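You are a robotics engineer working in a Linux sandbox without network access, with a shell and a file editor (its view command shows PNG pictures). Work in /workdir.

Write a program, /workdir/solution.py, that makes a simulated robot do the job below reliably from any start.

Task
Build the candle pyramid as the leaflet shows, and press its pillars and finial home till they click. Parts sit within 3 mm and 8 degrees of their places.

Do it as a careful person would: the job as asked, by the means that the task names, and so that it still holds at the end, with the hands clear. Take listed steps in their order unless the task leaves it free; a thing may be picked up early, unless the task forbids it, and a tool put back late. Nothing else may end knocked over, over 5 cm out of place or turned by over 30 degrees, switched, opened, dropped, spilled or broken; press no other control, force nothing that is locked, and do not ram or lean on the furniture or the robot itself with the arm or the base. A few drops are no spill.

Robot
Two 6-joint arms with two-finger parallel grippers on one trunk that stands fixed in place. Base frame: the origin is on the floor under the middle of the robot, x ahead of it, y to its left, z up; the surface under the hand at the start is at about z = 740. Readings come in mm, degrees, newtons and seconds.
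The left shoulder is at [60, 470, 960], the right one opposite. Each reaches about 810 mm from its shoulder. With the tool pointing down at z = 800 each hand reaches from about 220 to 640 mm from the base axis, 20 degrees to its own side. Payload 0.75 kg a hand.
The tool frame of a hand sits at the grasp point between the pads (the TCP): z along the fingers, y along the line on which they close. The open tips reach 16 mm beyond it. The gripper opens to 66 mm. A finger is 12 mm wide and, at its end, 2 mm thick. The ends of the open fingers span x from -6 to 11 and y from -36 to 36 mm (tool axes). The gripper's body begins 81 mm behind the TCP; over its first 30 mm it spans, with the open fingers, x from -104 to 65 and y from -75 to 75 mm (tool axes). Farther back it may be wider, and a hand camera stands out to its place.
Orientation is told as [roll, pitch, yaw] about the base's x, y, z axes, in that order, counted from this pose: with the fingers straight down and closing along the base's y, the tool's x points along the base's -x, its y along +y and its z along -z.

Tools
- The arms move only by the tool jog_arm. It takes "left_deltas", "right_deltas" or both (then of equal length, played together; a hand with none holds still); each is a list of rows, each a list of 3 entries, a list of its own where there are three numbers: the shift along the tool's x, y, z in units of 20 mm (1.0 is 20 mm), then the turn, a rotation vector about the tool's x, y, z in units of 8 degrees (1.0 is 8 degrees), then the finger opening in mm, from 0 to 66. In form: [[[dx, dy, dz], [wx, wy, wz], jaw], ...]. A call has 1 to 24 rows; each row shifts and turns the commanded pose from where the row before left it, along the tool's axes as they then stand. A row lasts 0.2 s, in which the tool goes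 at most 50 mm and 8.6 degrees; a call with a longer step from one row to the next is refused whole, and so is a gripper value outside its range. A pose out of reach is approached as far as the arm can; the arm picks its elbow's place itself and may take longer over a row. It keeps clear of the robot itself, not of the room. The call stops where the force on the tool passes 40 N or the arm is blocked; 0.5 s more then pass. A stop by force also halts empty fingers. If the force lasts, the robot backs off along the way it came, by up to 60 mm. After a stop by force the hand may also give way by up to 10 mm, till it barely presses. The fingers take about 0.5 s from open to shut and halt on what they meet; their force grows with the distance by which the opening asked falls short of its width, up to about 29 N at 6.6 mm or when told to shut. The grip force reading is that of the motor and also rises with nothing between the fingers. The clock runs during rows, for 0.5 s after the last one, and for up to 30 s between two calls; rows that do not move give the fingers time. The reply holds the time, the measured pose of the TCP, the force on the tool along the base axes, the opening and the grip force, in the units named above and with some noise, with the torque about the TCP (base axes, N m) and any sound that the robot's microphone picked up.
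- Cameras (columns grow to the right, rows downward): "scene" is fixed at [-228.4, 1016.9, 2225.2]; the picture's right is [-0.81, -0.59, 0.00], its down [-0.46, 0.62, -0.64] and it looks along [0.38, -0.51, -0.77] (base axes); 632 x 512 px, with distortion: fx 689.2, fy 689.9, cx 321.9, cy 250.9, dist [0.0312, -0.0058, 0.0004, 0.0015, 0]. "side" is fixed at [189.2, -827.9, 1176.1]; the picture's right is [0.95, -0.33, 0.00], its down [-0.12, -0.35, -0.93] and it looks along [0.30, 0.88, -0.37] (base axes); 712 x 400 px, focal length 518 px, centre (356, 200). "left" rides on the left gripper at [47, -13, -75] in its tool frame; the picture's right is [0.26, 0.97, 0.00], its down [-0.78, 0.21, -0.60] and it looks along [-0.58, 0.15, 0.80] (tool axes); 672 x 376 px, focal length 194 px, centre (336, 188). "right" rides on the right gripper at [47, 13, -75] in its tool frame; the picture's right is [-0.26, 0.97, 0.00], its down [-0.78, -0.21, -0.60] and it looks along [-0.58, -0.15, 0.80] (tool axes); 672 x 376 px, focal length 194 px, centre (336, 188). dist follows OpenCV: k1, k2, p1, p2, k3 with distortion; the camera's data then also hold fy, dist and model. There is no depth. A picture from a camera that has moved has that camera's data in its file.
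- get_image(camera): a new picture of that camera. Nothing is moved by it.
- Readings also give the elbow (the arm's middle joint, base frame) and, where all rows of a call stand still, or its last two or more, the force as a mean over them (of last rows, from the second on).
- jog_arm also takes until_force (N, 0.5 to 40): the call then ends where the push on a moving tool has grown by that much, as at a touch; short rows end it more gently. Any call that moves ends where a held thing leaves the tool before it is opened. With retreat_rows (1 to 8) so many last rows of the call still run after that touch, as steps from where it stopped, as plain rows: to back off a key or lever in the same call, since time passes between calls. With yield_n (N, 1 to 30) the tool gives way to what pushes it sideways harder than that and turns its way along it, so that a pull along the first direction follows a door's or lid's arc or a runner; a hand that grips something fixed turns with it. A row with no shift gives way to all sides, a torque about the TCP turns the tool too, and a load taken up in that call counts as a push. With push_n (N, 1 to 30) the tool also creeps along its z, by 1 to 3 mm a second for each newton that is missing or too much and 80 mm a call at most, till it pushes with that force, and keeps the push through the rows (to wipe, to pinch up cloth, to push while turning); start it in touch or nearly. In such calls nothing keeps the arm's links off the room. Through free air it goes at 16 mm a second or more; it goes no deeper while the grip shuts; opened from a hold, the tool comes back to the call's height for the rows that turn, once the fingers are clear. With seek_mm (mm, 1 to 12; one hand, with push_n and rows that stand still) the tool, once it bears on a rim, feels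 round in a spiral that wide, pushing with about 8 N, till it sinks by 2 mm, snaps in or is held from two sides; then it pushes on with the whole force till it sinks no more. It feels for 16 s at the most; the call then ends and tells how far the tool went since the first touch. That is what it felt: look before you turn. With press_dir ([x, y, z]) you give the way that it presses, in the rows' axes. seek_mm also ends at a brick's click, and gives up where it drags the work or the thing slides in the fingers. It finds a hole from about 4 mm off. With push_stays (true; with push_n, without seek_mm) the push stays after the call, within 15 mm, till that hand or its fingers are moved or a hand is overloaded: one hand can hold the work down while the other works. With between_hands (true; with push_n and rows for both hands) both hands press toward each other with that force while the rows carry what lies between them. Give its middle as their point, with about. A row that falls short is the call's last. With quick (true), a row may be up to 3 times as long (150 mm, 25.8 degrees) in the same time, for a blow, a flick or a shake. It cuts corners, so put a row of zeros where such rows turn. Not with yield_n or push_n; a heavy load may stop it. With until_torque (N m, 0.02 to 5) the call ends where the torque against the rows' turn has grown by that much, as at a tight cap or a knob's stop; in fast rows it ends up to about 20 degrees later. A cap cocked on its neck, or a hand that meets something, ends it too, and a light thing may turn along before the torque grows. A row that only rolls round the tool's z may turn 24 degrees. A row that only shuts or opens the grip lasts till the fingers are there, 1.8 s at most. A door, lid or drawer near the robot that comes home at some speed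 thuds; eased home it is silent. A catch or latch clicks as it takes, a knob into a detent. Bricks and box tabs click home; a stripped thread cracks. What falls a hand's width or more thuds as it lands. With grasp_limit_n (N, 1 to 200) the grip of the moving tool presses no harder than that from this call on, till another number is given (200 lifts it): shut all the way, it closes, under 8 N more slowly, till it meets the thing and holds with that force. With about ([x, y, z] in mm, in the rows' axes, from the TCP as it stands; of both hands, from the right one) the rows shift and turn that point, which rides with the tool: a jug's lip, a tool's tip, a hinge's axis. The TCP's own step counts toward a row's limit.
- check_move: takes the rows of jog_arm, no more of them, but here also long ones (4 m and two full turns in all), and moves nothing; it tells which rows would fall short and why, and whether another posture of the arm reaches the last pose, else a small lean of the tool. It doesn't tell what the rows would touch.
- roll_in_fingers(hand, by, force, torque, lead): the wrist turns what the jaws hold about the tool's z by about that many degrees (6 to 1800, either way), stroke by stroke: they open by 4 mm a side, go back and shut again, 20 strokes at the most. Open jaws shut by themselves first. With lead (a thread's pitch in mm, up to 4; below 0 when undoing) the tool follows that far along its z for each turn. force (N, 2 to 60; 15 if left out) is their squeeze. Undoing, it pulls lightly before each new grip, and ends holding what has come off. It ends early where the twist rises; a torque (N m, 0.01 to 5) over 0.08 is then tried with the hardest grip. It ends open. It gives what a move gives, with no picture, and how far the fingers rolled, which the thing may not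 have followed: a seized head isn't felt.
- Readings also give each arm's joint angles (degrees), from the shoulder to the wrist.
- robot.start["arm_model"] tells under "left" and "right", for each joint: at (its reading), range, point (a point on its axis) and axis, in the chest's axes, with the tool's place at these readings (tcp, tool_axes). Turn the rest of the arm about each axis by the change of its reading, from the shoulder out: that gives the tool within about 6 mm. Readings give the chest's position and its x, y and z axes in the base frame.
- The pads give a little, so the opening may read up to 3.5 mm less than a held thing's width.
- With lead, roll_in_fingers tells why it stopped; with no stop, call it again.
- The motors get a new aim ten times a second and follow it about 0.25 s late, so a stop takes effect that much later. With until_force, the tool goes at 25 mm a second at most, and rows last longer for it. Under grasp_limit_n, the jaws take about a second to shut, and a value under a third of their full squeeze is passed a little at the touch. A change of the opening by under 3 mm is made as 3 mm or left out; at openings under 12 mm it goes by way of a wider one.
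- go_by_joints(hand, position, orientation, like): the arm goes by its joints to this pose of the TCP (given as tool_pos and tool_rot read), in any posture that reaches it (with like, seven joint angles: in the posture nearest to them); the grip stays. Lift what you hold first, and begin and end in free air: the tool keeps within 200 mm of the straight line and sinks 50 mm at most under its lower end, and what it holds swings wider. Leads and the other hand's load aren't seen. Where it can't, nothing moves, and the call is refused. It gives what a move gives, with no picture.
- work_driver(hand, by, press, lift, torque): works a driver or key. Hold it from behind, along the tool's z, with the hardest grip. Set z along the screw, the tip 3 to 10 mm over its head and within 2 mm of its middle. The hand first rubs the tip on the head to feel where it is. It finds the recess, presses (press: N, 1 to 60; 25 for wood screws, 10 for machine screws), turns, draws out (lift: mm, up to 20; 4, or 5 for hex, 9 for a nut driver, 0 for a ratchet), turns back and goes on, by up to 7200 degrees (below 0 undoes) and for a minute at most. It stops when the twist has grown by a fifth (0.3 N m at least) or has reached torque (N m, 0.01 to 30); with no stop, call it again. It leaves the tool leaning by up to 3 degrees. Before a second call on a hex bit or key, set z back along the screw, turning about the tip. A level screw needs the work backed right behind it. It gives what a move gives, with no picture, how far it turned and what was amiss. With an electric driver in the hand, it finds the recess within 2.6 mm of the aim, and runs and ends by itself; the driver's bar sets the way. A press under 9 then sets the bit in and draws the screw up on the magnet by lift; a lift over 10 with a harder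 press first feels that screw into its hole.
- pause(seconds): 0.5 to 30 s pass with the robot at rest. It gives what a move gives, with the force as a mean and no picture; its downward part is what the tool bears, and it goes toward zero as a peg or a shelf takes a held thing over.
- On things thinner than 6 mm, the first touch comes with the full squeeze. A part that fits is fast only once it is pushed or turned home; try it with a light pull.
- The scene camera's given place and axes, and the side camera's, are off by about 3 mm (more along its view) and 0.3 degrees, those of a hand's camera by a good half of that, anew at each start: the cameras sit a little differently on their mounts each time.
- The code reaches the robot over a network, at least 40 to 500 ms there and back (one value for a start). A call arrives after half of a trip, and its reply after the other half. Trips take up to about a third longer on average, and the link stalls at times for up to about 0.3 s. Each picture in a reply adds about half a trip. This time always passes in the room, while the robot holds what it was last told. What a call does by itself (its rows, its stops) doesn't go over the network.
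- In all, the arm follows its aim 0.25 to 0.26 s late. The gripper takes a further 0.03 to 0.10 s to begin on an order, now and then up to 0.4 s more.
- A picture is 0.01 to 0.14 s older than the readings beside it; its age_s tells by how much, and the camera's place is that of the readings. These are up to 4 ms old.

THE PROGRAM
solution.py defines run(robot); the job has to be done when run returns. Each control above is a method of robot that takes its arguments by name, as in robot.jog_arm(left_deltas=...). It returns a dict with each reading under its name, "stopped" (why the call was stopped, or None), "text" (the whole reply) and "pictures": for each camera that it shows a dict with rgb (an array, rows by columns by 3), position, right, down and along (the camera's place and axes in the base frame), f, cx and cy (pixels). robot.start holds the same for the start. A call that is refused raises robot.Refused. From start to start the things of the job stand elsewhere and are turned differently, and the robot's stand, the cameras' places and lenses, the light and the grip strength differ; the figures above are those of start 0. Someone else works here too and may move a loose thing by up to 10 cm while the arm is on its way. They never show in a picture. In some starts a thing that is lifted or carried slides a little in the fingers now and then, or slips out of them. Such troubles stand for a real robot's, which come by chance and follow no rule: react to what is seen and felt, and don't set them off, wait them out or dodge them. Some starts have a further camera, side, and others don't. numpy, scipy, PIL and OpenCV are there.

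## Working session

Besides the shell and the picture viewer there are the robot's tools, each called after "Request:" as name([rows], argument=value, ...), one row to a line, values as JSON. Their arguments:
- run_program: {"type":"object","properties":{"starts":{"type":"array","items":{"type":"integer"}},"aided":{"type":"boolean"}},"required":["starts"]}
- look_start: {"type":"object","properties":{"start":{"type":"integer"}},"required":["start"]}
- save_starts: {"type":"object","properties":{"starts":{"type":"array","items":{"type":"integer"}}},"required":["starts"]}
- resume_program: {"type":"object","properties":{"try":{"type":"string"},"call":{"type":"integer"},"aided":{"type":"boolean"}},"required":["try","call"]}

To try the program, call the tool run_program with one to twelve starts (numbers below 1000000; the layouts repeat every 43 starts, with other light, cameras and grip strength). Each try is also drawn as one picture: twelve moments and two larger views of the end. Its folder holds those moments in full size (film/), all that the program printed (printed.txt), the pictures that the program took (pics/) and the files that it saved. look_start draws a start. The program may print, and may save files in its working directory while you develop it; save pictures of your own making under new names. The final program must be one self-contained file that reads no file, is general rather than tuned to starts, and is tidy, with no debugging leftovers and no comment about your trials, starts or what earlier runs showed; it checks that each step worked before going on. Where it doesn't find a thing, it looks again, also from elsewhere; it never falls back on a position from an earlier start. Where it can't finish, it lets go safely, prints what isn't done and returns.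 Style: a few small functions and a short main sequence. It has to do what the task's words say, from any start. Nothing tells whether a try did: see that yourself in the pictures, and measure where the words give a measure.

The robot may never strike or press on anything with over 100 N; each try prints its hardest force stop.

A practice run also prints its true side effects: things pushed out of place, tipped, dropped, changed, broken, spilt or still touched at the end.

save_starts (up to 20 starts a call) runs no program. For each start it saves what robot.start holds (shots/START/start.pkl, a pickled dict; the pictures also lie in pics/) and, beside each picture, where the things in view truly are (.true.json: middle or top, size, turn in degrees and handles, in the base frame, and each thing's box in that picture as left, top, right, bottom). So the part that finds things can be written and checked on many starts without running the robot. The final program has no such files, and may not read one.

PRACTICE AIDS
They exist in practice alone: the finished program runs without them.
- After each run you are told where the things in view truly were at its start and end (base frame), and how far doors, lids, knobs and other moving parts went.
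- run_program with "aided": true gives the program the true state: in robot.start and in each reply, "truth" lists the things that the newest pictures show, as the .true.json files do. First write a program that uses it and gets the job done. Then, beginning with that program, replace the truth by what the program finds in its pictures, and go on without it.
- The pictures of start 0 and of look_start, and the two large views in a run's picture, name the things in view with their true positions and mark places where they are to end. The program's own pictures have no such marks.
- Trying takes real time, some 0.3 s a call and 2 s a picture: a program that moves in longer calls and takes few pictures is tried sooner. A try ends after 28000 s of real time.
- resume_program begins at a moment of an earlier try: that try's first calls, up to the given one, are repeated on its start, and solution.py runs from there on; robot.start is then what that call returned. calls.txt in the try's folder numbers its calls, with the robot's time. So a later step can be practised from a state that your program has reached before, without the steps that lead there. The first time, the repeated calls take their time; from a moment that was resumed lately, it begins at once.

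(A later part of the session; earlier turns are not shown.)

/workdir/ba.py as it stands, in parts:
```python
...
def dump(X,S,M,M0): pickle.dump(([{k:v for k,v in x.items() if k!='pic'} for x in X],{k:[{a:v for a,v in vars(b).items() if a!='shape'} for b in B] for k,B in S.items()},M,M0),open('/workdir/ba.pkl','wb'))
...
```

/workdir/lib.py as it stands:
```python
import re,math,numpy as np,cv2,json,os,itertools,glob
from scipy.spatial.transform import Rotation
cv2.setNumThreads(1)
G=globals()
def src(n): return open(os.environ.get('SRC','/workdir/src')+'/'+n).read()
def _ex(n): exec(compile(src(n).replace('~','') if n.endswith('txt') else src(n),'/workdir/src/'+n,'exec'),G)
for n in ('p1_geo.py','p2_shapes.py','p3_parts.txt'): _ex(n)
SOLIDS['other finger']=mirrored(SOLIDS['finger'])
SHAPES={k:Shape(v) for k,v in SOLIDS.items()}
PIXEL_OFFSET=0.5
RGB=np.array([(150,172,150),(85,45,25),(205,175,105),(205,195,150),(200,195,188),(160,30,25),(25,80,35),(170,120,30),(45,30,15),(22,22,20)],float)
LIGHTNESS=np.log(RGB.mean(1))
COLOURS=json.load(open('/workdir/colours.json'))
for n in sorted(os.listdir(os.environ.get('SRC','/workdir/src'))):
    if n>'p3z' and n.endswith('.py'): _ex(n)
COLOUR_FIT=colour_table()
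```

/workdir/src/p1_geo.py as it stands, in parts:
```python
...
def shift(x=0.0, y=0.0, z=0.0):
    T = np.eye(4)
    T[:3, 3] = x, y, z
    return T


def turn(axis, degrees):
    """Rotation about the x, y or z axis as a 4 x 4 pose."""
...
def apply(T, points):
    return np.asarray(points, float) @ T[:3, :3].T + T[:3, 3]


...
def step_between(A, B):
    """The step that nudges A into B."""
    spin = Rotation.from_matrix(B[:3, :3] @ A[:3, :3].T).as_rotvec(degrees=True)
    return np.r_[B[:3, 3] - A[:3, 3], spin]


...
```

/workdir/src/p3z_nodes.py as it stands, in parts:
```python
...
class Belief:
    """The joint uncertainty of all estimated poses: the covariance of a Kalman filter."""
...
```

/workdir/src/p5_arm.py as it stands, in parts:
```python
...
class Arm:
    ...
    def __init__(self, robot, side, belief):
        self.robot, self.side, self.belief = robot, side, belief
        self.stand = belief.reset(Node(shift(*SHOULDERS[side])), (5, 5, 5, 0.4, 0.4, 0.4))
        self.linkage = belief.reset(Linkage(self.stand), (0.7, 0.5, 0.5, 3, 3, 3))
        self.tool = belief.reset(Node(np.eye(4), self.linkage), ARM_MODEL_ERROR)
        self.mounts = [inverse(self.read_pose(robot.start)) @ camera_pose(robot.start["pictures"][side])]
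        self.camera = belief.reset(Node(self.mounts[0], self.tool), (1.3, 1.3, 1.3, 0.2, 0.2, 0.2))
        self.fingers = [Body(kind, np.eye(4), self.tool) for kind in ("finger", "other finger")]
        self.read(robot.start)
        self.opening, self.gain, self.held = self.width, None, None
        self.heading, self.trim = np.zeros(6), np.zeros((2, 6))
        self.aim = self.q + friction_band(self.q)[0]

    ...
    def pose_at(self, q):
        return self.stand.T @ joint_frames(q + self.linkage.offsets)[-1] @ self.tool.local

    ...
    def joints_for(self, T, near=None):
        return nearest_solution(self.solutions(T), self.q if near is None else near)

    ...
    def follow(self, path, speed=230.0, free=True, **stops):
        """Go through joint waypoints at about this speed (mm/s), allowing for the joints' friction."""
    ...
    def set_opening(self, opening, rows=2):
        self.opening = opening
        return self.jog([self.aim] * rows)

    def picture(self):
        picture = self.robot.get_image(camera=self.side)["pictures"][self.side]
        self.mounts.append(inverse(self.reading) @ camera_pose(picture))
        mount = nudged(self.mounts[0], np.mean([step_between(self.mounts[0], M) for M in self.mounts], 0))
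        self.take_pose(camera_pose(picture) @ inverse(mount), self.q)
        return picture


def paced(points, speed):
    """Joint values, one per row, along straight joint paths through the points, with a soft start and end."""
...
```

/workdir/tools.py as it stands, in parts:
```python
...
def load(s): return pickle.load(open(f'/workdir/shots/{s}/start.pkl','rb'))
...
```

View /workdir/v/a.png

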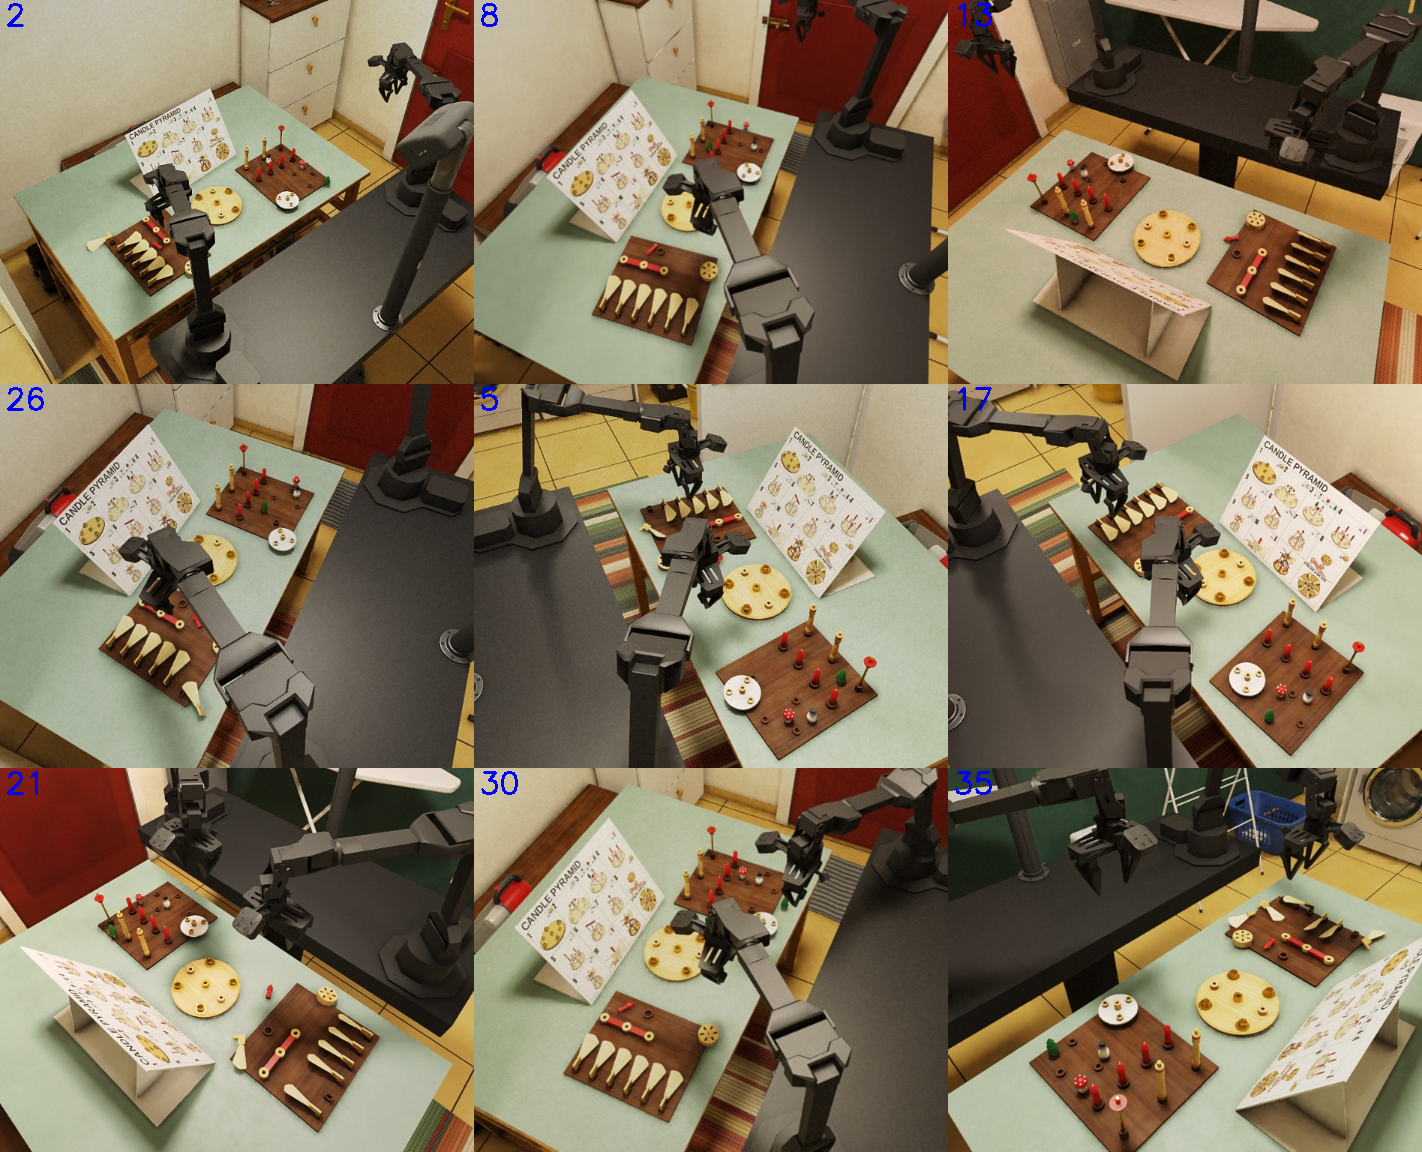

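```bash
cd /workdir; cat > rec.py <<'E'
import pickle,time,os,sys
class Rec:
    """records every call to log.pk"""
    def __init__(s,robot):
        s.robot=robot;s.start=robot.start;s.Refused=robot.Refused;s.f=open('log.pk','wb');s.n=0;s.t=robot.start.get('t',0);s.t0=time.time();s.put(dict(name='start',reply=dict(robot.start)))
        s.out=open('out.txt','w')
    def put(s,x): pickle.dump(x,s.f);s.f.flush()
    def pr(s,*a): print('[%d %.0f %.0f]'%(s.n,s.t,time.time()-s.t0),*a,file=s.out,flush=True)
    def note(s,**k): s.put(dict(name='note',n=s.n,**k))
    def __getattr__(s,name):
        def call(**k):
            try: r=getattr(s.robot,name)(**k)
            except s.Refused as e:
                s.pr('REFUSED',name,e);s.put(dict(name=name,args=k,refused=str(e)));raise
            s.n+=1;s.t=r.get('t',s.t);s.put(dict(name=name,args=k,reply=dict(r),n=s.n))
            x=[l for l in r['text'].split('\n') if not l.startswith(('left_','right_','chest','t:','left joints','right joints'))]
            if name!='get_image' and (x or r['stopped']): s.pr('>>',r['stopped'],*x)
            return r
        return call
def records(run):
    f=open(f'/workdir/runs/{run}/log.pk','rb')
    while 1:
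        try: yield pickle.load(f)
        except (EOFError,pickle.UnpicklingError): return
E
cat >> src/p1_geo.py <<'E'
def tool_pose(x, y, z, heading, tilt):
    """A tool pose whose fingers lean from straight down toward a heading."""
    return shift(x, y, z) @ turn("z", heading) @ turn("y", 180 - tilt)


E
cat > solution.py <<'E'
import sys; sys.path.insert(0,'/workdir')
from lib import *
from rec import Rec
np.set_printoptions(precision=2,suppress=True,linewidth=200)
SURVEY=[(370,155,945,-15,-10),(330,165,945,-30,0),(500,240,945,-100,-35),(550,430,950,-105,-20),(385,570,945,-90,25),(315,550,945,-65,50)]
def run(robot):
    R=Rec(robot);B=Belief();arms={h:Arm(R,h,B) for h in SHOULDERS};start=int(os.getcwd().split('start')[-1]);rng=np.random.default_rng(start)
    def go(a,q,**k):
        h0=a.heading.copy();q0=a.q.copy();a.follow([q],**k);R.note(what='go',side=a.side,q0=q0,want=q,got=a.q.copy(),aim=a.aim.copy(),heading=a.heading.copy(),trim=a.trim.copy())
        R.pr(a.side,step_between(a.pose_at(q),a.tool.T),a.q-q,a.heading)
    for h,sg in (('right',-1),('left',1)):
        a=arms[h]
        if h=='right': go(arms['left'],arms['left'].joints_for(tool_pose(330,260,1000,-30,0)))
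        for x,y,z,hd,t in SURVEY:
            go(a,a.joints_for(tool_pose(x,sg*y,z,sg*hd,t)));a.picture()
        if start<12:
            for k in range(3):
                p=np.array([rng.uniform(380,450),sg*rng.uniform(60,200),rng.uniform(930,950)]);T=tool_pose(*p,-sg*rng.uniform(20,70),rng.uniform(10,30))
                go(a,a.joints_for(shift(0,0,30)@T))
                for dz in (12,12,3,3,3,-8):
                    if dz==3: T=shift(*rng.normal(size=2)*.5)@T
                    go(a,a.joints_for(shift(0,0,dz)@T),speed=80)
                    if k==0 and dz==3: q=a.q.copy();a.set_opening(66,3);R.pr('creep',a.q-q)
            go(a,a.joints_for(tool_pose(315,sg*550,960,-65*sg,30)))
    print('ok',R.t)
E
export OMP_NUM_THREADS=1 OPENBLAS_NUM_THREADS=1; cat > /tmp/a.py <<'E'
import sys; sys.path.insert(0,'/workdir')
from vt import *
from solution import SURVEY
GP=np.array([[x,y,z] for x,z in ((-101,-96),(-111,-117),(65,-80),(0,16)) for y in (-40,40)]+[[0,75,-81],[0,-75,-81]])
lo=[]
for s in range(43):
  for h,sg in (('left',1),('right',-1)):
    a=Arm(type('R',(),dict(start=load(s))),h,Belief());Q=[a.q]
    for x,y,z,hd,t in SURVEY: Q.append(a.joints_for(tool_pose(x,sg*y,z,sg*hd,t),Q[-1]))
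    if s==0:print(np.round(Q))
    P=np.array([apply(a.pose_at(q),GP) for q in paced(Q,230)]);lo.append([P[...,2].min(),P[...,0].max(),(sg*P[...,1]).min(),len(P)])
print(np.min(lo,0),np.max(lo,0))
E
python3 /tmp/a.py
```

```text
[[-41.  10.  88.  -0.  83. -41.]
 [-43.  25.  78.  -5.  86. -28.]
 [-48.  12.  96.   0.  71. -18.]
 [-39.  42.  55.  31. 100.  62.]
 [-13.  27.  75.  20.  78.  88.]
 [ 30.   8. 106. -22.  80. 126.]
 [ 49.  -1. 129. -45.  81. 134.]]
[[  53.   20.   72.    0.   88.   53.]
 [  43.   25.   78.    5.   86.   28.]
 [  48.   12.   96.   -0.   71.   18.]
 [  39.   42.   55.  -31.  100.  -62.]
 [  13.   27.   75.  -20.   78.  -88.]
 [ -30.    8.  106.   22.   80. -126.]
 [ -49.   -1.  129.   45.   81. -134.]]
[916.57 615.23 -46.12  31.  ] [916.78 636.44  45.93  44.  ]
```

Request:
run_program(starts=[0,1,2,4,5,7,11,18,21,22,35,37])

```text
start 0: the program crashed; ended at 0 s after 1 calls; force stops 0; side effects: none; picture: runs/009_start0/film.png
truly, at the start (base frame, mm): pyramid base middle [573.0, 42.0, 755.0], turned -97.0 degrees; turntable middle [372.0, -150.0, 769.0], turned -159.0 degrees; wooden fir middle [365.0, -357.0, 776.0], turned 69.0 degrees; toadstool middle [455.0, -331.0, 770.0], turned 171.0 degrees; snowman middle [429.0, -274.0, 774.0], turned 49.0 degrees; pyramid candle middle [524.0, -136.0, 782.0], turned -86.0 degrees; pyramid candle middle [529.0, -198.0, 782.0], turned -86.0 degrees; pyramid candle middle [534.0, -260.0, 782.0], turned -86.0 degrees; pyramid candle middle [538.0, -322.0, 782.0], turned -86.0 degrees; brass spindle middle [621.0, -319.0, 817.0], turned -86.0 degrees; yoke middle [571.0, 318.0, 761.0], turned -2.0 degrees; rotor hub middle [385.0, 286.0, 762.0], turned -110.0 degrees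; vane middle [396.0, 431.0, 766.0], turned -92.0 degrees; vane middle [444.0, 429.0, 766.0], turned -92.0 degrees; vane middle [492.0, 427.0, 766.0], turned -92.0 degrees; vane middle [540.0, 425.0, 766.0], turned -92.0 degrees
truly, at the end (base frame, mm): pyramid base middle [573.0, 42.0, 755.0], turned -97.0 degrees; turntable middle [372.0, -150.0, 769.0], turned -159.0 degrees; wooden fir middle [365.0, -357.0, 776.0], turned 69.0 degrees; toadstool middle [455.0, -331.0, 770.0], turned 171.0 degrees; snowman middle [429.0, -274.0, 774.0], turned 49.0 degrees; pyramid candle middle [524.0, -136.0, 782.0], turned -86.0 degrees; pyramid candle middle [529.0, -198.0, 782.0], turned -86.0 degrees; pyramid candle middle [534.0, -260.0, 782.0], turned -86.0 degrees; pyramid candle middle [538.0, -322.0, 782.0], turned -86.0 degrees; brass spindle middle [621.0, -319.0, 817.0], turned -86.0 degrees; yoke middle [571.0, 318.0, 761.0], turned -2.0 degrees; rotor hub middle [385.0, 286.0, 762.0], turned -110.0 degrees; vane middle [396.0, 431.0, 766.0], turned -92.0 degrees; vane middle [444.0, 429.0, 766.0], turned -92.0 degrees; vane middle [492.0, 427.0, 766.0], turned -92.0 degrees; vane middle [540.0, 425.0, 766.0], turned -92.0 degrees
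Traceback (most recent call last):
  File "solution.py", line 13, in run
    if h=='right': go(arms['left'],arms['left'].joints_for(tool_pose(330,260,1000,-30,0)))
                   ~~^^^^^^^^^^^^^^^^^^^^^^^^^^^^^^^^^^^^^^^^^^^^^^^^^^^^^^^^^^^^^^^^^^^^^
  File "solution.py", line 9, in go
    h0=a.heading.copy();q0=a.q.copy();a.follow([q],**k);R.note(what='go',side=a.side,q0=q0,want=q,got=a.q.copy(),aim=a.aim.copy(),heading=a.heading.copy(),trim=a.trim.copy())
                                      ~~~~~~~~^^^^^^^^^
  File "/workdir/src/p5_arm.py", line 138, in follow
    reply = self.jog(paced(aims, speed), **stops)
  File "/workdir/src/p5_arm.py", line 148, in jog
    reply = self.robot.jog_arm(**{self.side + "_deltas": rows}, **options)
  File "/workdir/rec.py", line 12, in call
    try: r=getattr(s.robot,name)(**k)
           ~~~~~~~~~~~~~~~~~~~~~^^^^^
Refused: 66.1 is not a number from 0 to 66

start 1: the program ran to its end; ended at 100 s after 75 calls; force stops 0; side effects: none; picture: runs/009_start1/film.png
truly, at the start (base frame, mm): pyramid base middle [573.0, -31.0, 755.0], turned -4.0 degrees; turntable middle [424.0, -242.0, 769.0], turned 117.0 degrees; wooden fir middle [353.0, -369.0, 768.0], turned -66.0 degrees; toadstool middle [520.0, -458.0, 770.0], turned 27.0 degrees; snowman middle [530.0, -395.0, 774.0], turned -170.0 degrees; pyramid candle middle [561.0, -255.0, 782.0], turned -89.0 degrees; pyramid candle middle [562.0, -317.0, 782.0], turned -89.0 degrees; pyramid candle middle [563.0, -379.0, 782.0], turned -89.0 degrees; pyramid candle middle [564.0, -441.0, 782.0], turned -89.0 degrees; brass spindle middle [646.0, -444.0, 817.0], turned -89.0 degrees; yoke middle [570.0, 215.0, 761.0], turned 0.0 degrees; rotor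 hub middle [409.0, 130.0, 762.0], turned 97.0 degrees; vane middle [338.0, 382.0, 749.0], turned -152.0 degrees; vane middle [438.0, 320.0, 766.0], turned -90.0 degrees; vane middle [486.0, 320.0, 766.0], turned -90.0 degrees; vane middle [534.0, 320.0, 766.0], turned -90.0 degrees
truly, at the end (base frame, mm): pyramid base middle [573.0, -31.0, 755.0], turned -4.0 degrees; turntable middle [424.0, -242.0, 769.0], turned 117.0 degrees; wooden fir middle [353.0, -369.0, 768.0], turned -66.0 degrees; toadstool middle [520.0, -458.0, 770.0], turned 27.0 degrees; snowman middle [530.0, -395.0, 774.0], turned -170.0 degrees; pyramid candle middle [561.0, -255.0, 782.0], turned -89.0 degrees; pyramid candle middle [562.0, -317.0, 782.0], turned -89.0 degrees; pyramid candle middle [563.0, -379.0, 782.0], turned -89.0 degrees; pyramid candle middle [564.0, -441.0, 782.0], turned -89.0 degrees; brass spindle middle [646.0, -444.0, 817.0], turned -89.0 degrees; yoke middle [570.0, 215.0, 761.0], turned 0.0 degrees; rotor hub middle [409.0, 130.0, 762.0], turned 97.0 degrees; vane middle [338.0, 382.0, 749.0], turned -152.0 degrees; vane middle [438.0, 320.0, 766.0], turned -90.0 degrees; vane middle [486.0, 320.0, 766.0], turned -90.0 degrees; vane middle [534.0, 320.0, 766.0], turned -90.0 degrees
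ok 99.7

start 2: the program crashed; ended at 0 s after 1 calls; force stops 0; side effects: none; picture: runs/009_start2/film.png
truly, at the start (base frame, mm): pyramid base middle [543.0, 75.0, 755.0], turned -23.0 degrees; turntable middle [380.0, -142.0, 769.0], turned -23.0 degrees; wooden fir middle [356.0, -335.0, 768.0], turned 35.0 degrees; toadstool middle [483.0, -321.0, 770.0], turned 107.0 degrees; snowman middle [592.0, -232.0, 774.0], turned -176.0 degrees; pyramid candle middle [545.0, -140.0, 782.0], turned -90.0 degrees; pyramid candle middle [545.0, -202.0, 782.0], turned -90.0 degrees; pyramid candle middle [545.0, -264.0, 782.0], turned -90.0 degrees; pyramid candle middle [545.0, -326.0, 782.0], turned -90.0 degrees; brass spindle middle [627.0, -330.0, 817.0], turned -90.0 degrees; yoke middle [575.0, 328.0, 761.0], turned 2.0 degrees; rotor hub middle [357.0, 321.0, 760.0], turned -29.0 degrees; vane middle [392.0, 428.0, 766.0], turned -88.0 degrees; vane middle [440.0, 429.0, 766.0], turned -88.0 degrees; vane middle [488.0, 431.0, 766.0], turned -88.0 degrees; vane middle [536.0, 432.0, 766.0], turned -88.0 degrees
truly, at the end (base frame, mm): pyramid base middle [543.0, 75.0, 755.0], turned -23.0 degrees; turntable middle [380.0, -142.0, 769.0], turned -23.0 degrees; wooden fir middle [356.0, -335.0, 768.0], turned 35.0 degrees; toadstool middle [483.0, -321.0, 770.0], turned 107.0 degrees; snowman middle [592.0, -232.0, 774.0], turned -176.0 degrees; pyramid candle middle [545.0, -140.0, 782.0], turned -90.0 degrees; pyramid candle middle [545.0, -202.0, 782.0], turned -90.0 degrees; pyramid candle middle [545.0, -264.0, 782.0], turned -90.0 degrees; pyramid candle middle [545.0, -326.0, 782.0], turned -90.0 degrees; brass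 spindle middle [627.0, -330.0, 817.0], turned -90.0 degrees; yoke middle [575.0, 328.0, 761.0], turned 2.0 degrees; rotor hub middle [357.0, 321.0, 760.0], turned -29.0 degrees; vane middle [392.0, 428.0, 766.0], turned -88.0 degrees; vane middle [440.0, 429.0, 766.0], turned -88.0 degrees; vane middle [488.0, 431.0, 766.0], turned -88.0 degrees; vane middle [536.0, 432.0, 766.0], turned -88.0 degrees
Traceback (most recent call last):
  File "solution.py", line 13, in run
    if h=='right': go(arms['left'],arms['left'].joints_for(tool_pose(330,260,1000,-30,0)))
                   ~~^^^^^^^^^^^^^^^^^^^^^^^^^^^^^^^^^^^^^^^^^^^^^^^^^^^^^^^^^^^^^^^^^^^^^
  File "solution.py", line 9, in go
    h0=a.heading.copy();q0=a.q.copy();a.follow([q],**k);R.note(what='go',side=a.side,q0=q0,want=q,got=a.q.copy(),aim=a.aim.copy(),heading=a.heading.copy(),trim=a.trim.copy())
                                      ~~~~~~~~^^^^^^^^^
  File "/workdir/src/p5_arm.py", line 138, in follow
    reply = self.jog(paced(aims, speed), **stops)
  File "/workdir/src/p5_arm.py", line 148, in jog
    reply = self.robot.jog_arm(**{self.side + "_deltas": rows}, **options)
  File "/workdir/rec.py", line 12, in call
    try: r=getattr(s.robot,name)(**k)
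           ~~~~~~~~~~~~~~~~~~~~~^^^^^
Refused: 66.1 is not a number from 0 to 66

start 4: the program ran to its end; ended at 108 s after 75 calls; force stops 0; side effects: none; picture: runs/009_start4/film.png
truly, at the start (base frame, mm): pyramid base middle [486.0, 120.0, 755.0], turned -105.0 degrees; turntable middle [325.0, -98.0, 769.0], turned 134.0 degrees; wooden fir middle [305.0, -213.0, 768.0], turned 100.0 degrees; toadstool middle [366.0, -250.0, 770.0], turned -161.0 degrees; snowman middle [518.0, -325.0, 766.0], turned 130.0 degrees; pyramid candle middle [495.0, -90.0, 782.0], turned -90.0 degrees; pyramid candle middle [495.0, -152.0, 782.0], turned -90.0 degrees; pyramid candle middle [495.0, -214.0, 782.0], turned -90.0 degrees; pyramid candle middle [495.0, -276.0, 782.0], turned -90.0 degrees; brass spindle middle [577.0, -280.0, 817.0], turned -90.0 degrees; yoke middle [522.0, 375.0, 761.0], turned 0.0 degrees; rotor hub middle [334.0, 328.0, 762.0], turned 75.0 degrees; vane middle [305.0, 487.0, 752.0], turned -98.0 degrees; vane middle [391.0, 481.0, 766.0], turned -90.0 degrees; vane middle [439.0, 481.0, 766.0], turned -90.0 degrees; vane middle [487.0, 480.0, 766.0], turned -90.0 degrees
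truly, at the end (base frame, mm): pyramid base middle [486.0, 120.0, 755.0], turned -105.0 degrees; turntable middle [325.0, -98.0, 769.0], turned 134.0 degrees; wooden fir middle [305.0, -213.0, 768.0], turned 100.0 degrees; toadstool middle [366.0, -250.0, 770.0], turned -161.0 degrees; snowman middle [518.0, -325.0, 766.0], turned 130.0 degrees; pyramid candle middle [495.0, -90.0, 782.0], turned -90.0 degrees; pyramid candle middle [495.0, -152.0, 782.0], turned -90.0 degrees; pyramid candle middle [495.0, -214.0, 782.0], turned -90.0 degrees; pyramid candle middle [495.0, -276.0, 782.0], turned -90.0 degrees; brass spindle middle [577.0, -280.0, 817.0], turned -90.0 degrees; yoke middle [522.0, 375.0, 761.0], turned 0.0 degrees; rotor hub middle [334.0, 328.0, 762.0], turned 75.0 degrees; vane middle [305.0, 487.0, 752.0], turned -98.0 degrees; vane middle [391.0, 481.0, 766.0], turned -90.0 degrees; vane middle [439.0, 481.0, 766.0], turned -90.0 degrees; vane middle [487.0, 480.0, 766.0], turned -90.0 degrees
ok 108.3

start 5: the program ran to its end; ended at 103 s after 75 calls; force stops 0; side effects: none; picture: runs/009_start5/film.png
truly, at the start (base frame, mm): pyramid base middle [551.0, 45.0, 755.0], turned -87.0 degrees; turntable middle [372.0, -228.0, 769.0], turned -143.0 degrees; wooden fir middle [604.0, -292.0, 776.0], turned -88.0 degrees; toadstool middle [439.0, -328.0, 770.0], turned -135.0 degrees; snowman middle [488.0, -348.0, 774.0], turned -118.0 degrees; pyramid candle middle [527.0, -150.0, 782.0], turned -82.0 degrees; pyramid candle middle [536.0, -211.0, 782.0], turned -82.0 degrees; pyramid candle middle [544.0, -273.0, 782.0], turned -82.0 degrees; pyramid candle middle [553.0, -334.0, 782.0], turned -82.0 degrees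; brass spindle middle [635.0, -327.0, 817.0], turned -82.0 degrees; yoke middle [568.0, 331.0, 761.0], turned -2.0 degrees; rotor hub middle [360.0, 244.0, 761.0], turned 132.0 degrees; vane middle [365.0, 383.0, 754.0], turned -71.0 degrees; vane middle [440.0, 441.0, 766.0], turned -92.0 degrees; vane middle [488.0, 439.0, 766.0], turned -92.0 degrees; vane middle [536.0, 437.0, 766.0], turned -92.0 degrees
truly, at the end (base frame, mm): pyramid base middle [551.0, 45.0, 755.0], turned -87.0 degrees; turntable middle [372.0, -228.0, 769.0], turned -143.0 degrees; wooden fir middle [604.0, -292.0, 776.0], turned -88.0 degrees; toadstool middle [439.0, -328.0, 770.0], turned -135.0 degrees; snowman middle [488.0, -348.0, 774.0], turned -118.0 degrees; pyramid candle middle [527.0, -150.0, 782.0], turned -82.0 degrees; pyramid candle middle [536.0, -211.0, 782.0], turned -82.0 degrees; pyramid candle middle [544.0, -273.0, 782.0], turned -82.0 degrees; pyramid candle middle [553.0, -334.0, 782.0], turned -82.0 degrees; brass spindle middle [635.0, -327.0, 817.0], turned -82.0 degrees; yoke middle [568.0, 331.0, 761.0], turned -2.0 degrees; rotor hub middle [360.0, 244.0, 761.0], turned 132.0 degrees; vane middle [365.0, 383.0, 754.0], turned -71.0 degrees; vane middle [440.0, 441.0, 766.0], turned -92.0 degrees; vane middle [488.0, 439.0, 766.0], turned -92.0 degrees; vane middle [536.0, 437.0, 766.0], turned -92.0 degrees
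ok 102.8

start 7: the program ran to its end; ended at 103 s after 75 calls; force stops 0; side effects: none; picture: runs/009_start7/film.png
truly, at the start (base frame, mm): pyramid base middle [482.0, 101.0, 755.0], turned 28.0 degrees; turntable middle [317.0, -141.0, 769.0], turned 95.0 degrees; wooden fir middle [315.0, -254.0, 776.0], turned 91.0 degrees; toadstool middle [410.0, -282.0, 770.0], turned -123.0 degrees; snowman middle [525.0, -181.0, 774.0], turned -118.0 degrees; pyramid candle middle [494.0, -91.0, 782.0], turned -92.0 degrees; pyramid candle middle [491.0, -153.0, 782.0], turned -92.0 degrees; pyramid candle middle [489.0, -215.0, 782.0], turned -92.0 degrees; pyramid candle middle [486.0, -277.0, 782.0], turned -92.0 degrees; brass spindle middle [568.0, -284.0, 817.0], turned -92.0 degrees; yoke middle [520.0, 365.0, 761.0], turned 0.0 degrees; rotor hub middle [329.0, 304.0, 762.0], turned -60.0 degrees; vane middle [320.0, 476.0, 752.0], turned -69.0 degrees; vane middle [388.0, 470.0, 766.0], turned -90.0 degrees; vane middle [436.0, 470.0, 766.0], turned -90.0 degrees; vane middle [484.0, 470.0, 766.0], turned -90.0 degrees
truly, at the end (base frame, mm): pyramid base middle [482.0, 101.0, 755.0], turned 28.0 degrees; turntable middle [317.0, -141.0, 769.0], turned 95.0 degrees; wooden fir middle [315.0, -254.0, 776.0], turned 91.0 degrees; toadstool middle [410.0, -282.0, 770.0], turned -123.0 degrees; snowman middle [525.0, -181.0, 774.0], turned -118.0 degrees; pyramid candle middle [494.0, -91.0, 782.0], turned -92.0 degrees; pyramid candle middle [491.0, -153.0, 782.0], turned -92.0 degrees; pyramid candle middle [489.0, -215.0, 782.0], turned -92.0 degrees; pyramid candle middle [486.0, -277.0, 782.0], turned -92.0 degrees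; brass spindle middle [568.0, -284.0, 817.0], turned -92.0 degrees; yoke middle [520.0, 365.0, 761.0], turned 0.0 degrees; rotor hub middle [329.0, 304.0, 762.0], turned -60.0 degrees; vane middle [320.0, 476.0, 752.0], turned -69.0 degrees; vane middle [388.0, 470.0, 766.0], turned -90.0 degrees; vane middle [436.0, 470.0, 766.0], turned -90.0 degrees; vane middle [484.0, 470.0, 766.0], turned -90.0 degrees
ok 102.9

start 11: the program ran to its end; ended at 107 s after 75 calls; force stops 0; side effects: none; picture: runs/009_start11/film.png
truly, at the start (base frame, mm): pyramid base middle [534.0, 48.0, 755.0], turned -103.0 degrees; turntable middle [369.0, -148.0, 769.0], turned -98.0 degrees; wooden fir middle [368.0, -275.0, 776.0], turned 20.0 degrees; toadstool middle [513.0, -481.0, 750.0], turned 56.0 degrees; snowman middle [449.0, -249.0, 774.0], turned 13.0 degrees; pyramid candle middle [546.0, -149.0, 782.0], turned -94.0 degrees; pyramid candle middle [542.0, -210.0, 782.0], turned -94.0 degrees; pyramid candle middle [537.0, -272.0, 782.0], turned -94.0 degrees; pyramid candle middle [533.0, -334.0, 782.0], turned -94.0 degrees; brass spindle middle [614.0, -344.0, 817.0], turned -94.0 degrees; yoke middle [591.0, 322.0, 761.0], turned -2.0 degrees; rotor hub middle [650.0, 223.0, 761.0], turned 83.0 degrees; vane middle [343.0, 244.0, 750.0], turned -103.0 degrees; vane middle [365.0, 481.0, 750.0], turned 83.0 degrees; vane middle [510.0, 429.0, 766.0], turned -92.0 degrees; vane middle [558.0, 428.0, 766.0], turned -92.0 degrees
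truly, at the end (base frame, mm): pyramid base middle [534.0, 48.0, 755.0], turned -103.0 degrees; turntable middle [369.0, -148.0, 769.0], turned -98.0 degrees; wooden fir middle [368.0, -275.0, 776.0], turned 20.0 degrees; toadstool middle [513.0, -481.0, 750.0], turned 56.0 degrees; snowman middle [449.0, -249.0, 774.0], turned 13.0 degrees; pyramid candle middle [546.0, -149.0, 782.0], turned -94.0 degrees; pyramid candle middle [542.0, -210.0, 782.0], turned -94.0 degrees; pyramid candle middle [537.0, -272.0, 782.0], turned -94.0 degrees; pyramid candle middle [533.0, -334.0, 782.0], turned -94.0 degrees; brass spindle middle [614.0, -344.0, 817.0], turned -94.0 degrees; yoke middle [591.0, 322.0, 761.0], turned -2.0 degrees; rotor hub middle [650.0, 223.0, 761.0], turned 83.0 degrees; vane middle [343.0, 244.0, 750.0], turned -103.0 degrees; vane middle [365.0, 481.0, 750.0], turned 83.0 degrees; vane middle [510.0, 429.0, 766.0], turned -92.0 degrees; vane middle [558.0, 428.0, 766.0], turned -92.0 degrees
ok 106.5

start 18: the program ran to its end; ended at 28 s after 25 calls; force stops 0; side effects: none; picture: runs/009_start18/film.png
truly, at the start (base frame, mm): pyramid base middle [551.0, -45.0, 755.0], turned -81.0 degrees; turntable middle [395.0, -259.0, 769.0], turned -49.0 degrees; wooden fir middle [367.0, -409.0, 776.0], turned -123.0 degrees; toadstool middle [429.0, -405.0, 770.0], turned -61.0 degrees; snowman middle [413.0, -531.0, 751.0], turned 0.0 degrees; pyramid candle middle [539.0, -244.0, 782.0], turned -89.0 degrees; pyramid candle middle [541.0, -306.0, 782.0], turned -89.0 degrees; pyramid candle middle [542.0, -368.0, 782.0], turned -89.0 degrees; pyramid candle middle [544.0, -430.0, 782.0], turned -89.0 degrees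; brass spindle middle [626.0, -431.0, 817.0], turned -89.0 degrees; yoke middle [576.0, 214.0, 761.0], turned 2.0 degrees; rotor hub middle [374.0, 172.0, 762.0], turned -175.0 degrees; vane middle [342.0, 264.0, 750.0], turned -98.0 degrees; vane middle [440.0, 314.0, 766.0], turned -88.0 degrees; vane middle [488.0, 316.0, 766.0], turned -88.0 degrees; vane middle [536.0, 317.0, 766.0], turned -88.0 degrees
truly, at the end (base frame, mm): pyramid base middle [551.0, -45.0, 755.0], turned -81.0 degrees; turntable middle [395.0, -259.0, 769.0], turned -49.0 degrees; wooden fir middle [367.0, -409.0, 776.0], turned -123.0 degrees; toadstool middle [429.0, -405.0, 770.0], turned -61.0 degrees; snowman middle [413.0, -531.0, 751.0], turned 0.0 degrees; pyramid candle middle [539.0, -244.0, 782.0], turned -89.0 degrees; pyramid candle middle [541.0, -306.0, 782.0], turned -89.0 degrees; pyramid candle middle [542.0, -368.0, 782.0], turned -89.0 degrees; pyramid candle middle [544.0, -430.0, 782.0], turned -89.0 degrees; brass spindle middle [626.0, -431.0, 817.0], turned -89.0 degrees; yoke middle [576.0, 214.0, 761.0], turned 2.0 degrees; rotor hub middle [374.0, 172.0, 762.0], turned -175.0 degrees; vane middle [342.0, 264.0, 750.0], turned -98.0 degrees; vane middle [440.0, 314.0, 766.0], turned -88.0 degrees; vane middle [488.0, 316.0, 766.0], turned -88.0 degrees; vane middle [536.0, 317.0, 766.0], turned -88.0 degrees
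ok 27.4

start 21: the program ran to its end; ended at 27 s after 25 calls; force stops 0; side effects: none; picture: runs/009_start21/film.png
truly, at the start (base frame, mm): pyramid base middle [461.0, 51.0, 755.0], turned -94.0 degrees; turntable middle [332.0, -132.0, 769.0], turned -34.0 degrees; wooden fir middle [523.0, -298.0, 776.0], turned -1.0 degrees; toadstool middle [376.0, -353.0, 770.0], turned -108.0 degrees; snowman middle [326.0, -274.0, 774.0], turned -90.0 degrees; pyramid candle middle [423.0, -156.0, 782.0], turned -91.0 degrees; pyramid candle middle [422.0, -218.0, 782.0], turned -91.0 degrees; pyramid candle middle [421.0, -280.0, 782.0], turned -91.0 degrees; pyramid candle middle [421.0, -342.0, 782.0], turned -91.0 degrees; brass spindle middle [503.0, -347.0, 817.0], turned -91.0 degrees; yoke middle [476.0, 332.0, 761.0], turned 2.0 degrees; rotor hub middle [257.0, 324.0, 760.0], turned 114.0 degrees; vane middle [292.0, 430.0, 766.0], turned -88.0 degrees; vane middle [340.0, 432.0, 766.0], turned -88.0 degrees; vane middle [388.0, 434.0, 766.0], turned -88.0 degrees; vane middle [436.0, 436.0, 766.0], turned -88.0 degrees
truly, at the end (base frame, mm): pyramid base middle [461.0, 51.0, 755.0], turned -94.0 degrees; turntable middle [332.0, -132.0, 769.0], turned -34.0 degrees; wooden fir middle [523.0, -298.0, 776.0], turned -1.0 degrees; toadstool middle [376.0, -353.0, 770.0], turned -108.0 degrees; snowman middle [326.0, -274.0, 774.0], turned -90.0 degrees; pyramid candle middle [423.0, -156.0, 782.0], turned -91.0 degrees; pyramid candle middle [422.0, -218.0, 782.0], turned -91.0 degrees; pyramid candle middle [421.0, -280.0, 782.0], turned -91.0 degrees; pyramid candle middle [421.0, -342.0, 782.0], turned -91.0 degrees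; brass spindle middle [503.0, -347.0, 817.0], turned -91.0 degrees; yoke middle [476.0, 332.0, 761.0], turned 2.0 degrees; rotor hub middle [257.0, 324.0, 760.0], turned 114.0 degrees; vane middle [292.0, 430.0, 766.0], turned -88.0 degrees; vane middle [340.0, 432.0, 766.0], turned -88.0 degrees; vane middle [388.0, 434.0, 766.0], turned -88.0 degrees; vane middle [436.0, 436.0, 766.0], turned -88.0 degrees
ok 26.8

start 22: the program ran to its end; ended at 31 s after 25 calls; force stops 0; side effects: none; picture: runs/009_start22/film.png
truly, at the start (base frame, mm): pyramid base middle [597.0, -18.0, 755.0], turned 6.0 degrees; turntable middle [412.0, -220.0, 769.0], turned 95.0 degrees; wooden fir middle [397.0, -480.0, 750.0], turned -178.0 degrees; toadstool middle [489.0, -412.0, 770.0], turned 74.0 degrees; snowman middle [469.0, -346.0, 774.0], turned 38.0 degrees; pyramid candle middle [584.0, -196.0, 782.0], turned -91.0 degrees; pyramid candle middle [582.0, -258.0, 782.0], turned -91.0 degrees; pyramid candle middle [581.0, -320.0, 782.0], turned -91.0 degrees; pyramid candle middle [579.0, -382.0, 782.0], turned -91.0 degrees; brass spindle middle [661.0, -388.0, 817.0], turned -92.0 degrees; yoke middle [620.0, 265.0, 761.0], turned 0.0 degrees; rotor hub middle [421.0, 236.0, 762.0], turned 125.0 degrees; vane middle [440.0, 370.0, 766.0], turned -90.0 degrees; vane middle [488.0, 370.0, 766.0], turned -90.0 degrees; vane middle [536.0, 370.0, 766.0], turned -90.0 degrees; vane middle [598.0, 404.0, 751.0], turned -100.0 degrees
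truly, at the end (base frame, mm): pyramid base middle [597.0, -18.0, 755.0], turned 6.0 degrees; turntable middle [412.0, -220.0, 769.0], turned 95.0 degrees; wooden fir middle [397.0, -480.0, 750.0], turned -178.0 degrees; toadstool middle [489.0, -412.0, 770.0], turned 74.0 degrees; snowman middle [469.0, -346.0, 774.0], turned 38.0 degrees; pyramid candle middle [584.0, -196.0, 782.0], turned -91.0 degrees; pyramid candle middle [582.0, -258.0, 782.0], turned -91.0 degrees; pyramid candle middle [581.0, -320.0, 782.0], turned -91.0 degrees; pyramid candle middle [579.0, -382.0, 782.0], turned -91.0 degrees; brass spindle middle [661.0, -388.0, 817.0], turned -92.0 degrees; yoke middle [620.0, 265.0, 761.0], turned 0.0 degrees; rotor hub middle [421.0, 236.0, 762.0], turned 125.0 degrees; vane middle [440.0, 370.0, 766.0], turned -90.0 degrees; vane middle [488.0, 370.0, 766.0], turned -90.0 degrees; vane middle [536.0, 370.0, 766.0], turned -90.0 degrees; vane middle [598.0, 404.0, 751.0], turned -100.0 degrees
ok 30.3

start 35: the program ran to its end; ended at 26 s after 25 calls; force stops 0; side effects: none; picture: runs/009_start35/film.png
truly, at the start (base frame, mm): pyramid base middle [504.0, 100.0, 755.0], turned -172.0 degrees; turntable middle [336.0, -120.0, 769.0], turned 144.0 degrees; wooden fir middle [327.0, -282.0, 776.0], turned 111.0 degrees; toadstool middle [440.0, -288.0, 770.0], turned 30.0 degrees; snowman middle [408.0, -213.0, 774.0], turned 136.0 degrees; pyramid candle middle [480.0, -99.0, 782.0], turned -88.0 degrees; pyramid candle middle [482.0, -161.0, 782.0], turned -88.0 degrees; pyramid candle middle [483.0, -223.0, 782.0], turned -88.0 degrees; pyramid candle middle [485.0, -285.0, 782.0], turned -88.0 degrees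; brass spindle middle [568.0, -287.0, 817.0], turned -88.0 degrees; yoke middle [520.0, 365.0, 761.0], turned 0.0 degrees; rotor hub middle [372.0, 280.0, 762.0], turned 10.0 degrees; vane middle [346.0, 441.0, 751.0], turned -17.0 degrees; vane middle [305.0, 356.0, 752.0], turned -98.0 degrees; vane middle [386.0, 531.0, 759.0], turned -162.0 degrees; vane middle [484.0, 470.0, 766.0], turned -90.0 degrees
truly, at the end (base frame, mm): pyramid base middle [504.0, 100.0, 755.0], turned -172.0 degrees; turntable middle [336.0, -120.0, 769.0], turned 144.0 degrees; wooden fir middle [327.0, -282.0, 776.0], turned 111.0 degrees; toadstool middle [440.0, -288.0, 770.0], turned 30.0 degrees; snowman middle [408.0, -213.0, 774.0], turned 136.0 degrees; pyramid candle middle [480.0, -99.0, 782.0], turned -88.0 degrees; pyramid candle middle [482.0, -161.0, 782.0], turned -88.0 degrees; pyramid candle middle [483.0, -223.0, 782.0], turned -88.0 degrees; pyramid candle middle [485.0, -285.0, 782.0], turned -88.0 degrees; brass spindle middle [568.0, -287.0, 817.0], turned -88.0 degrees; yoke middle [520.0, 365.0, 761.0], turned 0.0 degrees; rotor hub middle [372.0, 280.0, 762.0], turned 10.0 degrees; vane middle [346.0, 441.0, 751.0], turned -17.0 degrees; vane middle [305.0, 356.0, 752.0], turned -98.0 degrees; vane middle [386.0, 531.0, 759.0], turned -162.0 degrees; vane middle [484.0, 470.0, 766.0], turned -90.0 degrees
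ok 25.6

start 37: the program ran to its end; ended at 29 s after 25 calls; force stops 0; side effects: none; picture: runs/009_start37/film.png
truly, at the start (base frame, mm): pyramid base middle [573.0, 4.0, 755.0], turned -96.0 degrees; turntable middle [348.0, -185.0, 760.0], turned -119.0 degrees; wooden fir middle [356.0, -361.0, 768.0], turned 131.0 degrees; toadstool middle [455.0, -428.0, 762.0], turned 167.0 degrees; snowman middle [591.0, -424.0, 766.0], turned -164.0 degrees; pyramid candle middle [545.0, -190.0, 782.0], turned -90.0 degrees; pyramid candle middle [545.0, -252.0, 782.0], turned -90.0 degrees; pyramid candle middle [545.0, -314.0, 782.0], turned -90.0 degrees; pyramid candle middle [545.0, -376.0, 782.0], turned -90.0 degrees; brass spindle middle [627.0, -380.0, 817.0], turned -90.0 degrees; yoke middle [570.0, 265.0, 761.0], turned 0.0 degrees; rotor hub middle [374.0, 202.0, 762.0], turned 138.0 degrees; vane middle [390.0, 370.0, 766.0], turned -90.0 degrees; vane middle [438.0, 370.0, 766.0], turned -90.0 degrees; vane middle [486.0, 370.0, 766.0], turned -90.0 degrees; vane middle [534.0, 370.0, 766.0], turned -90.0 degrees
truly, at the end (base frame, mm): pyramid base middle [573.0, 4.0, 755.0], turned -96.0 degrees; turntable middle [348.0, -185.0, 760.0], turned -119.0 degrees; wooden fir middle [356.0, -361.0, 768.0], turned 131.0 degrees; toadstool middle [455.0, -428.0, 762.0], turned 167.0 degrees; snowman middle [591.0, -424.0, 766.0], turned -164.0 degrees; pyramid candle middle [545.0, -190.0, 782.0], turned -90.0 degrees; pyramid candle middle [545.0, -252.0, 782.0], turned -90.0 degrees; pyramid candle middle [545.0, -314.0, 782.0], turned -90.0 degrees; pyramid candle middle [545.0, -376.0, 782.0], turned -90.0 degrees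; brass spindle middle [627.0, -380.0, 817.0], turned -90.0 degrees; yoke middle [570.0, 265.0, 761.0], turned 0.0 degrees; rotor hub middle [374.0, 202.0, 762.0], turned 138.0 degrees; vane middle [390.0, 370.0, 766.0], turned -90.0 degrees; vane middle [438.0, 370.0, 766.0], turned -90.0 degrees; vane middle [486.0, 370.0, 766.0], turned -90.0 degrees; vane middle [534.0, 370.0, 766.0], turned -90.0 degrees
ok 28.5
```

```bash
cd /workdir; sed -i 's/self.opening, self.gain, self.held = self.width, None, None/self.opening, self.gain, self.held = 66.0, None, None/' src/p5_arm.py; cut -c1-150 runs/009_start1/out.txt | head -32; tail -1 runs/009_start1/out.txt | cut -c1-40; grep -h creep runs/009*/out.txt | cut -c1-80 | head -12
```

```text
[1 2 8] left [-0.6  -0.1  -2.8  -0.07  0.27  0.2 ] [ 0.06  0.14  0.38 -0.23 -0.35 -0.09] [ 1. -1.  1. -1. -1.  1.]
[2 4 14] right [ 0.9  -0.2  -1.   -0.1  -0.03 -0.28] [-0.07  0.16 -0.07 -0.05 -0.07  0.22] [-1.  1.  1.  1. -1. -1.]
[4 5 23] right [ 0.    0.   -2.3  -0.39  0.47  0.3 ] [-0.04  0.51 -0.27  0.1   0.36 -0.38] [ 1. -1.  1. -1. -1. -1.]
[6 9 39] right [-1.2   1.1  -0.8   0.01 -0.08 -0.04] [ 0.18 -0.07  0.28  0.05 -0.13  0.34] [-1.  1. -1. -1.  1. -1.]
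[8 11 49] right [ 0.6  -2.7  -1.2  -0.34  0.1  -0.07] [-0.21  0.2  -0.03 -0.32 -0.02 -0.07] [-1. -1.  1.  1. -1. -1.]
[10 14 60] right [-1.2   1.3   1.8  -0.1   0.09  0.14] [ 0.16 -0.39  0.13 -0.14  0.25  0.18] [-1. -1.  1.  1.  1. -1.]
[12 16 69] right [ 0.5   1.    1.1  -0.32 -0.21  0.02] [ 0.23 -0.42  0.12  0.08 -0.19  0.09] [-1. -1.  1.  1.  1. -1.]
[14 19 79] right [ 0.37 -1.04  2.02  0.1   0.06  0.2 ] [-0.23 -0.14 -0.2   0.2   0.41 -0.43] [ 1.  1. -1. -1. -1.  1.]
[15 20 85] right [-0.63  1.56 -0.78  0.17  0.24  0.35] [ 0.06  0.21 -0.13  0.39  0.1  -0.42] [ 1.  1.  1.  1. -1. -1.]
[16 21 88] right [ 0.37 -1.74 -3.08 -0.61 -0.06 -0.22] [ 0.05  0.2   0.23 -0.68 -0.22  0.48] [-1. -1.  1. -1. -1.  1.]
[17 22 92] right [ 1.35 -0.87  0.02 -0.11 -0.16 -0.29] [-0.09  0.04 -0.06 -0.26 -0.09  0.29] [-1.  1.  1.  1. -1. -1.]
[18 24 96] creep [-0.    0.    0.08  0.01 -0.08 -0.02]
[19 25 100] right [-1.14  0.95 -0.08  0.08  0.28  0.45] [ 0.05  0.08 -0.11  0.34  0.3  -0.5 ] [ 1.  1. -1.  1.  1. -1.]
[20 26 105] creep [ 0.03  0.05 -0.11  0.01  0.08 -0.07]
[21 27 109] right [ 0.51  0.04 -1.58 -0.11 -0.16 -0.09] [ 0.06  0.13  0.12 -0.21 -0.37  0.17] [-1. -1.  1. -1. -1.  1.]
[22 28 113] creep [-0.02 -0.02  0.03  0.01 -0.   -0.03]
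[23 30 117] right [ 0.41 -0.86  0.72 -0.02 -0.2   0.01] [-0.08 -0.16  0.1  -0.11 -0.09 -0.06] [-1.  1.  1.  1. -1. -1.]
[24 32 124] right [-2.17  1.66 -0.27 -0.04  0.06  0.14] [ 0.32 -0.    0.04 -0.05  0.04  0.2 ] [ 1.  1. -1. -1.  1.  1.]
[25 33 129] right [ 1.43 -0.94  0.03 -0.08  0.28  0.07] [-0.29  0.19 -0.36  0.32  0.38 -0.5 ] [-1.  1.  1. -1. -1.  1.]
[26 34 132] right [ 1.63 -2.14 -1.57 -0.25  0.03 -0.02] [-0.27  0.11  0.1  -0.08 -0.02 -0.24] [ 1. -1.  1. -1. -1.  1.]
[27 35 137] right [-0.79 -0.19  0.73  0.21 -0.13 -0.13] [ 0.06 -0.3   0.36 -0.04 -0.3   0.23] [ 1.  1.  1. -1. -1.  1.]
[28 36 140] right [-0.7   0.04 -1.17 -0.16  0.22 -0.16] [ 0.07  0.13 -0.03 -0.01  0.18  0.23] [-1.  1. -1.  1.  1. -1.]
[29 38 144] right [-1.1   1.28 -1.07  0.08  0.38  0.44] [ 0.01  0.18 -0.13  0.56  0.12 -0.63] [-1. -1.  1.  1. -1. -1.]
[30 39 149] right [ 0.1   0.98  0.83  0.15 -0.05  0.07] [ 0.04  0.01 -0.15  0.09 -0.01 -0.07] [-1.  1.  1. -1. -1.  1.]
[31 40 155] right [ 1.94  0.6  -0.13  0.18 -0.23 -0.28] [-0.05  0.18 -0.15 -0.03 -0.36  0.19] [-1. -1.  1.  1.  1. -1.]
[32 42 160] right [-0.56  0.1  -0.63  0.11  0.04  0.1 ] [-0.01 -0.04  0.2   0.21 -0.17 -0.22] [ 1.  1.  1.  1. -1. -1.]
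[33 43 164] right [-0.76  0.3  -0.13 -0.27  0.18  0.06] [ 0.15  0.08 -0.16 -0.24  0.36  0.24] [ 1.  1. -1. -1.  1.  1.]
[34 44 168] right [-0.55 -0.8   0.97 -0.34 -0.11  0.15] [ 0.09 -0.17 -0.02 -0.44  0.28  0.15] [-1.  1.  1.  1. -1. -1.]
[35 45 172] right [ 1.34  0.14  0.47  0.11 -0.52  0.02] [ 0.   -0.07  0.1  -0.17 -0.52 -0.04] [ 1.  1. -1.  1. -1. -1.]
[36 46 176] right [-0.6   1.43  0.67  0.55 -0.03 -0.13] [ 0.04 -0.15  0.2   0.53 -0.37 -0.09] [ 1. -1.  1.  1.  1.  1.]
[37 48 179] right [-0.    0.33 -0.53 -0.16 -0.01  0.03] [ 0.1   0.11 -0.07 -0.21  0.02  0.18] [-1.  1.  1. -1. -1. -1.]
[38 50 188] right [ 2.7   1.9  -0.   -0.47 -0.07 -0.05] [ 0.87 -0.1  -0.05 -0.11 -0.66  0.77] [-1. -1.  1.  1.  1. -1.]
[75 100 371] left [-0.4  -0.5   1.3   0.
[18 24 96] creep [-0.    0.    0.08  0.01 -0.08 -0.02]
[20 26 105] creep [ 0.03  0.05 -0.11  0.01  0.08 -0.07]
[22 28 113] creep [-0.02 -0.02  0.03  0.01 -0.   -0.03]
[55 72 271] creep [-0.04  0.03  0.04  0.04  0.03 -0.07]
[57 75 280] creep [-0.    0.02 -0.04  0.    0.03 -0.01]
[59 77 290] creep [ 0.01 -0.02  0.   -0.    0.01  0.01]
[18 26 95] creep [-0.02  0.    0.2   0.09 -0.14 -0.23]
[20 29 104] creep [-0.01  0.03 -0.08  0.01  0.05 -0.02]
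[22 31 112] creep [ 0.01 -0.15  0.2   0.   -0.17 -0.28]
[55 78 280] creep [ 0.01  0.01  0.07 -0.01 -0.07  0.02]
[57 81 288] creep [-0.    0.04 -0.12  0.    0.08 -0.01]
[59 83 295] creep [ 0.01 -0.03  0.07 -0.03 -0.13  0.02]
```

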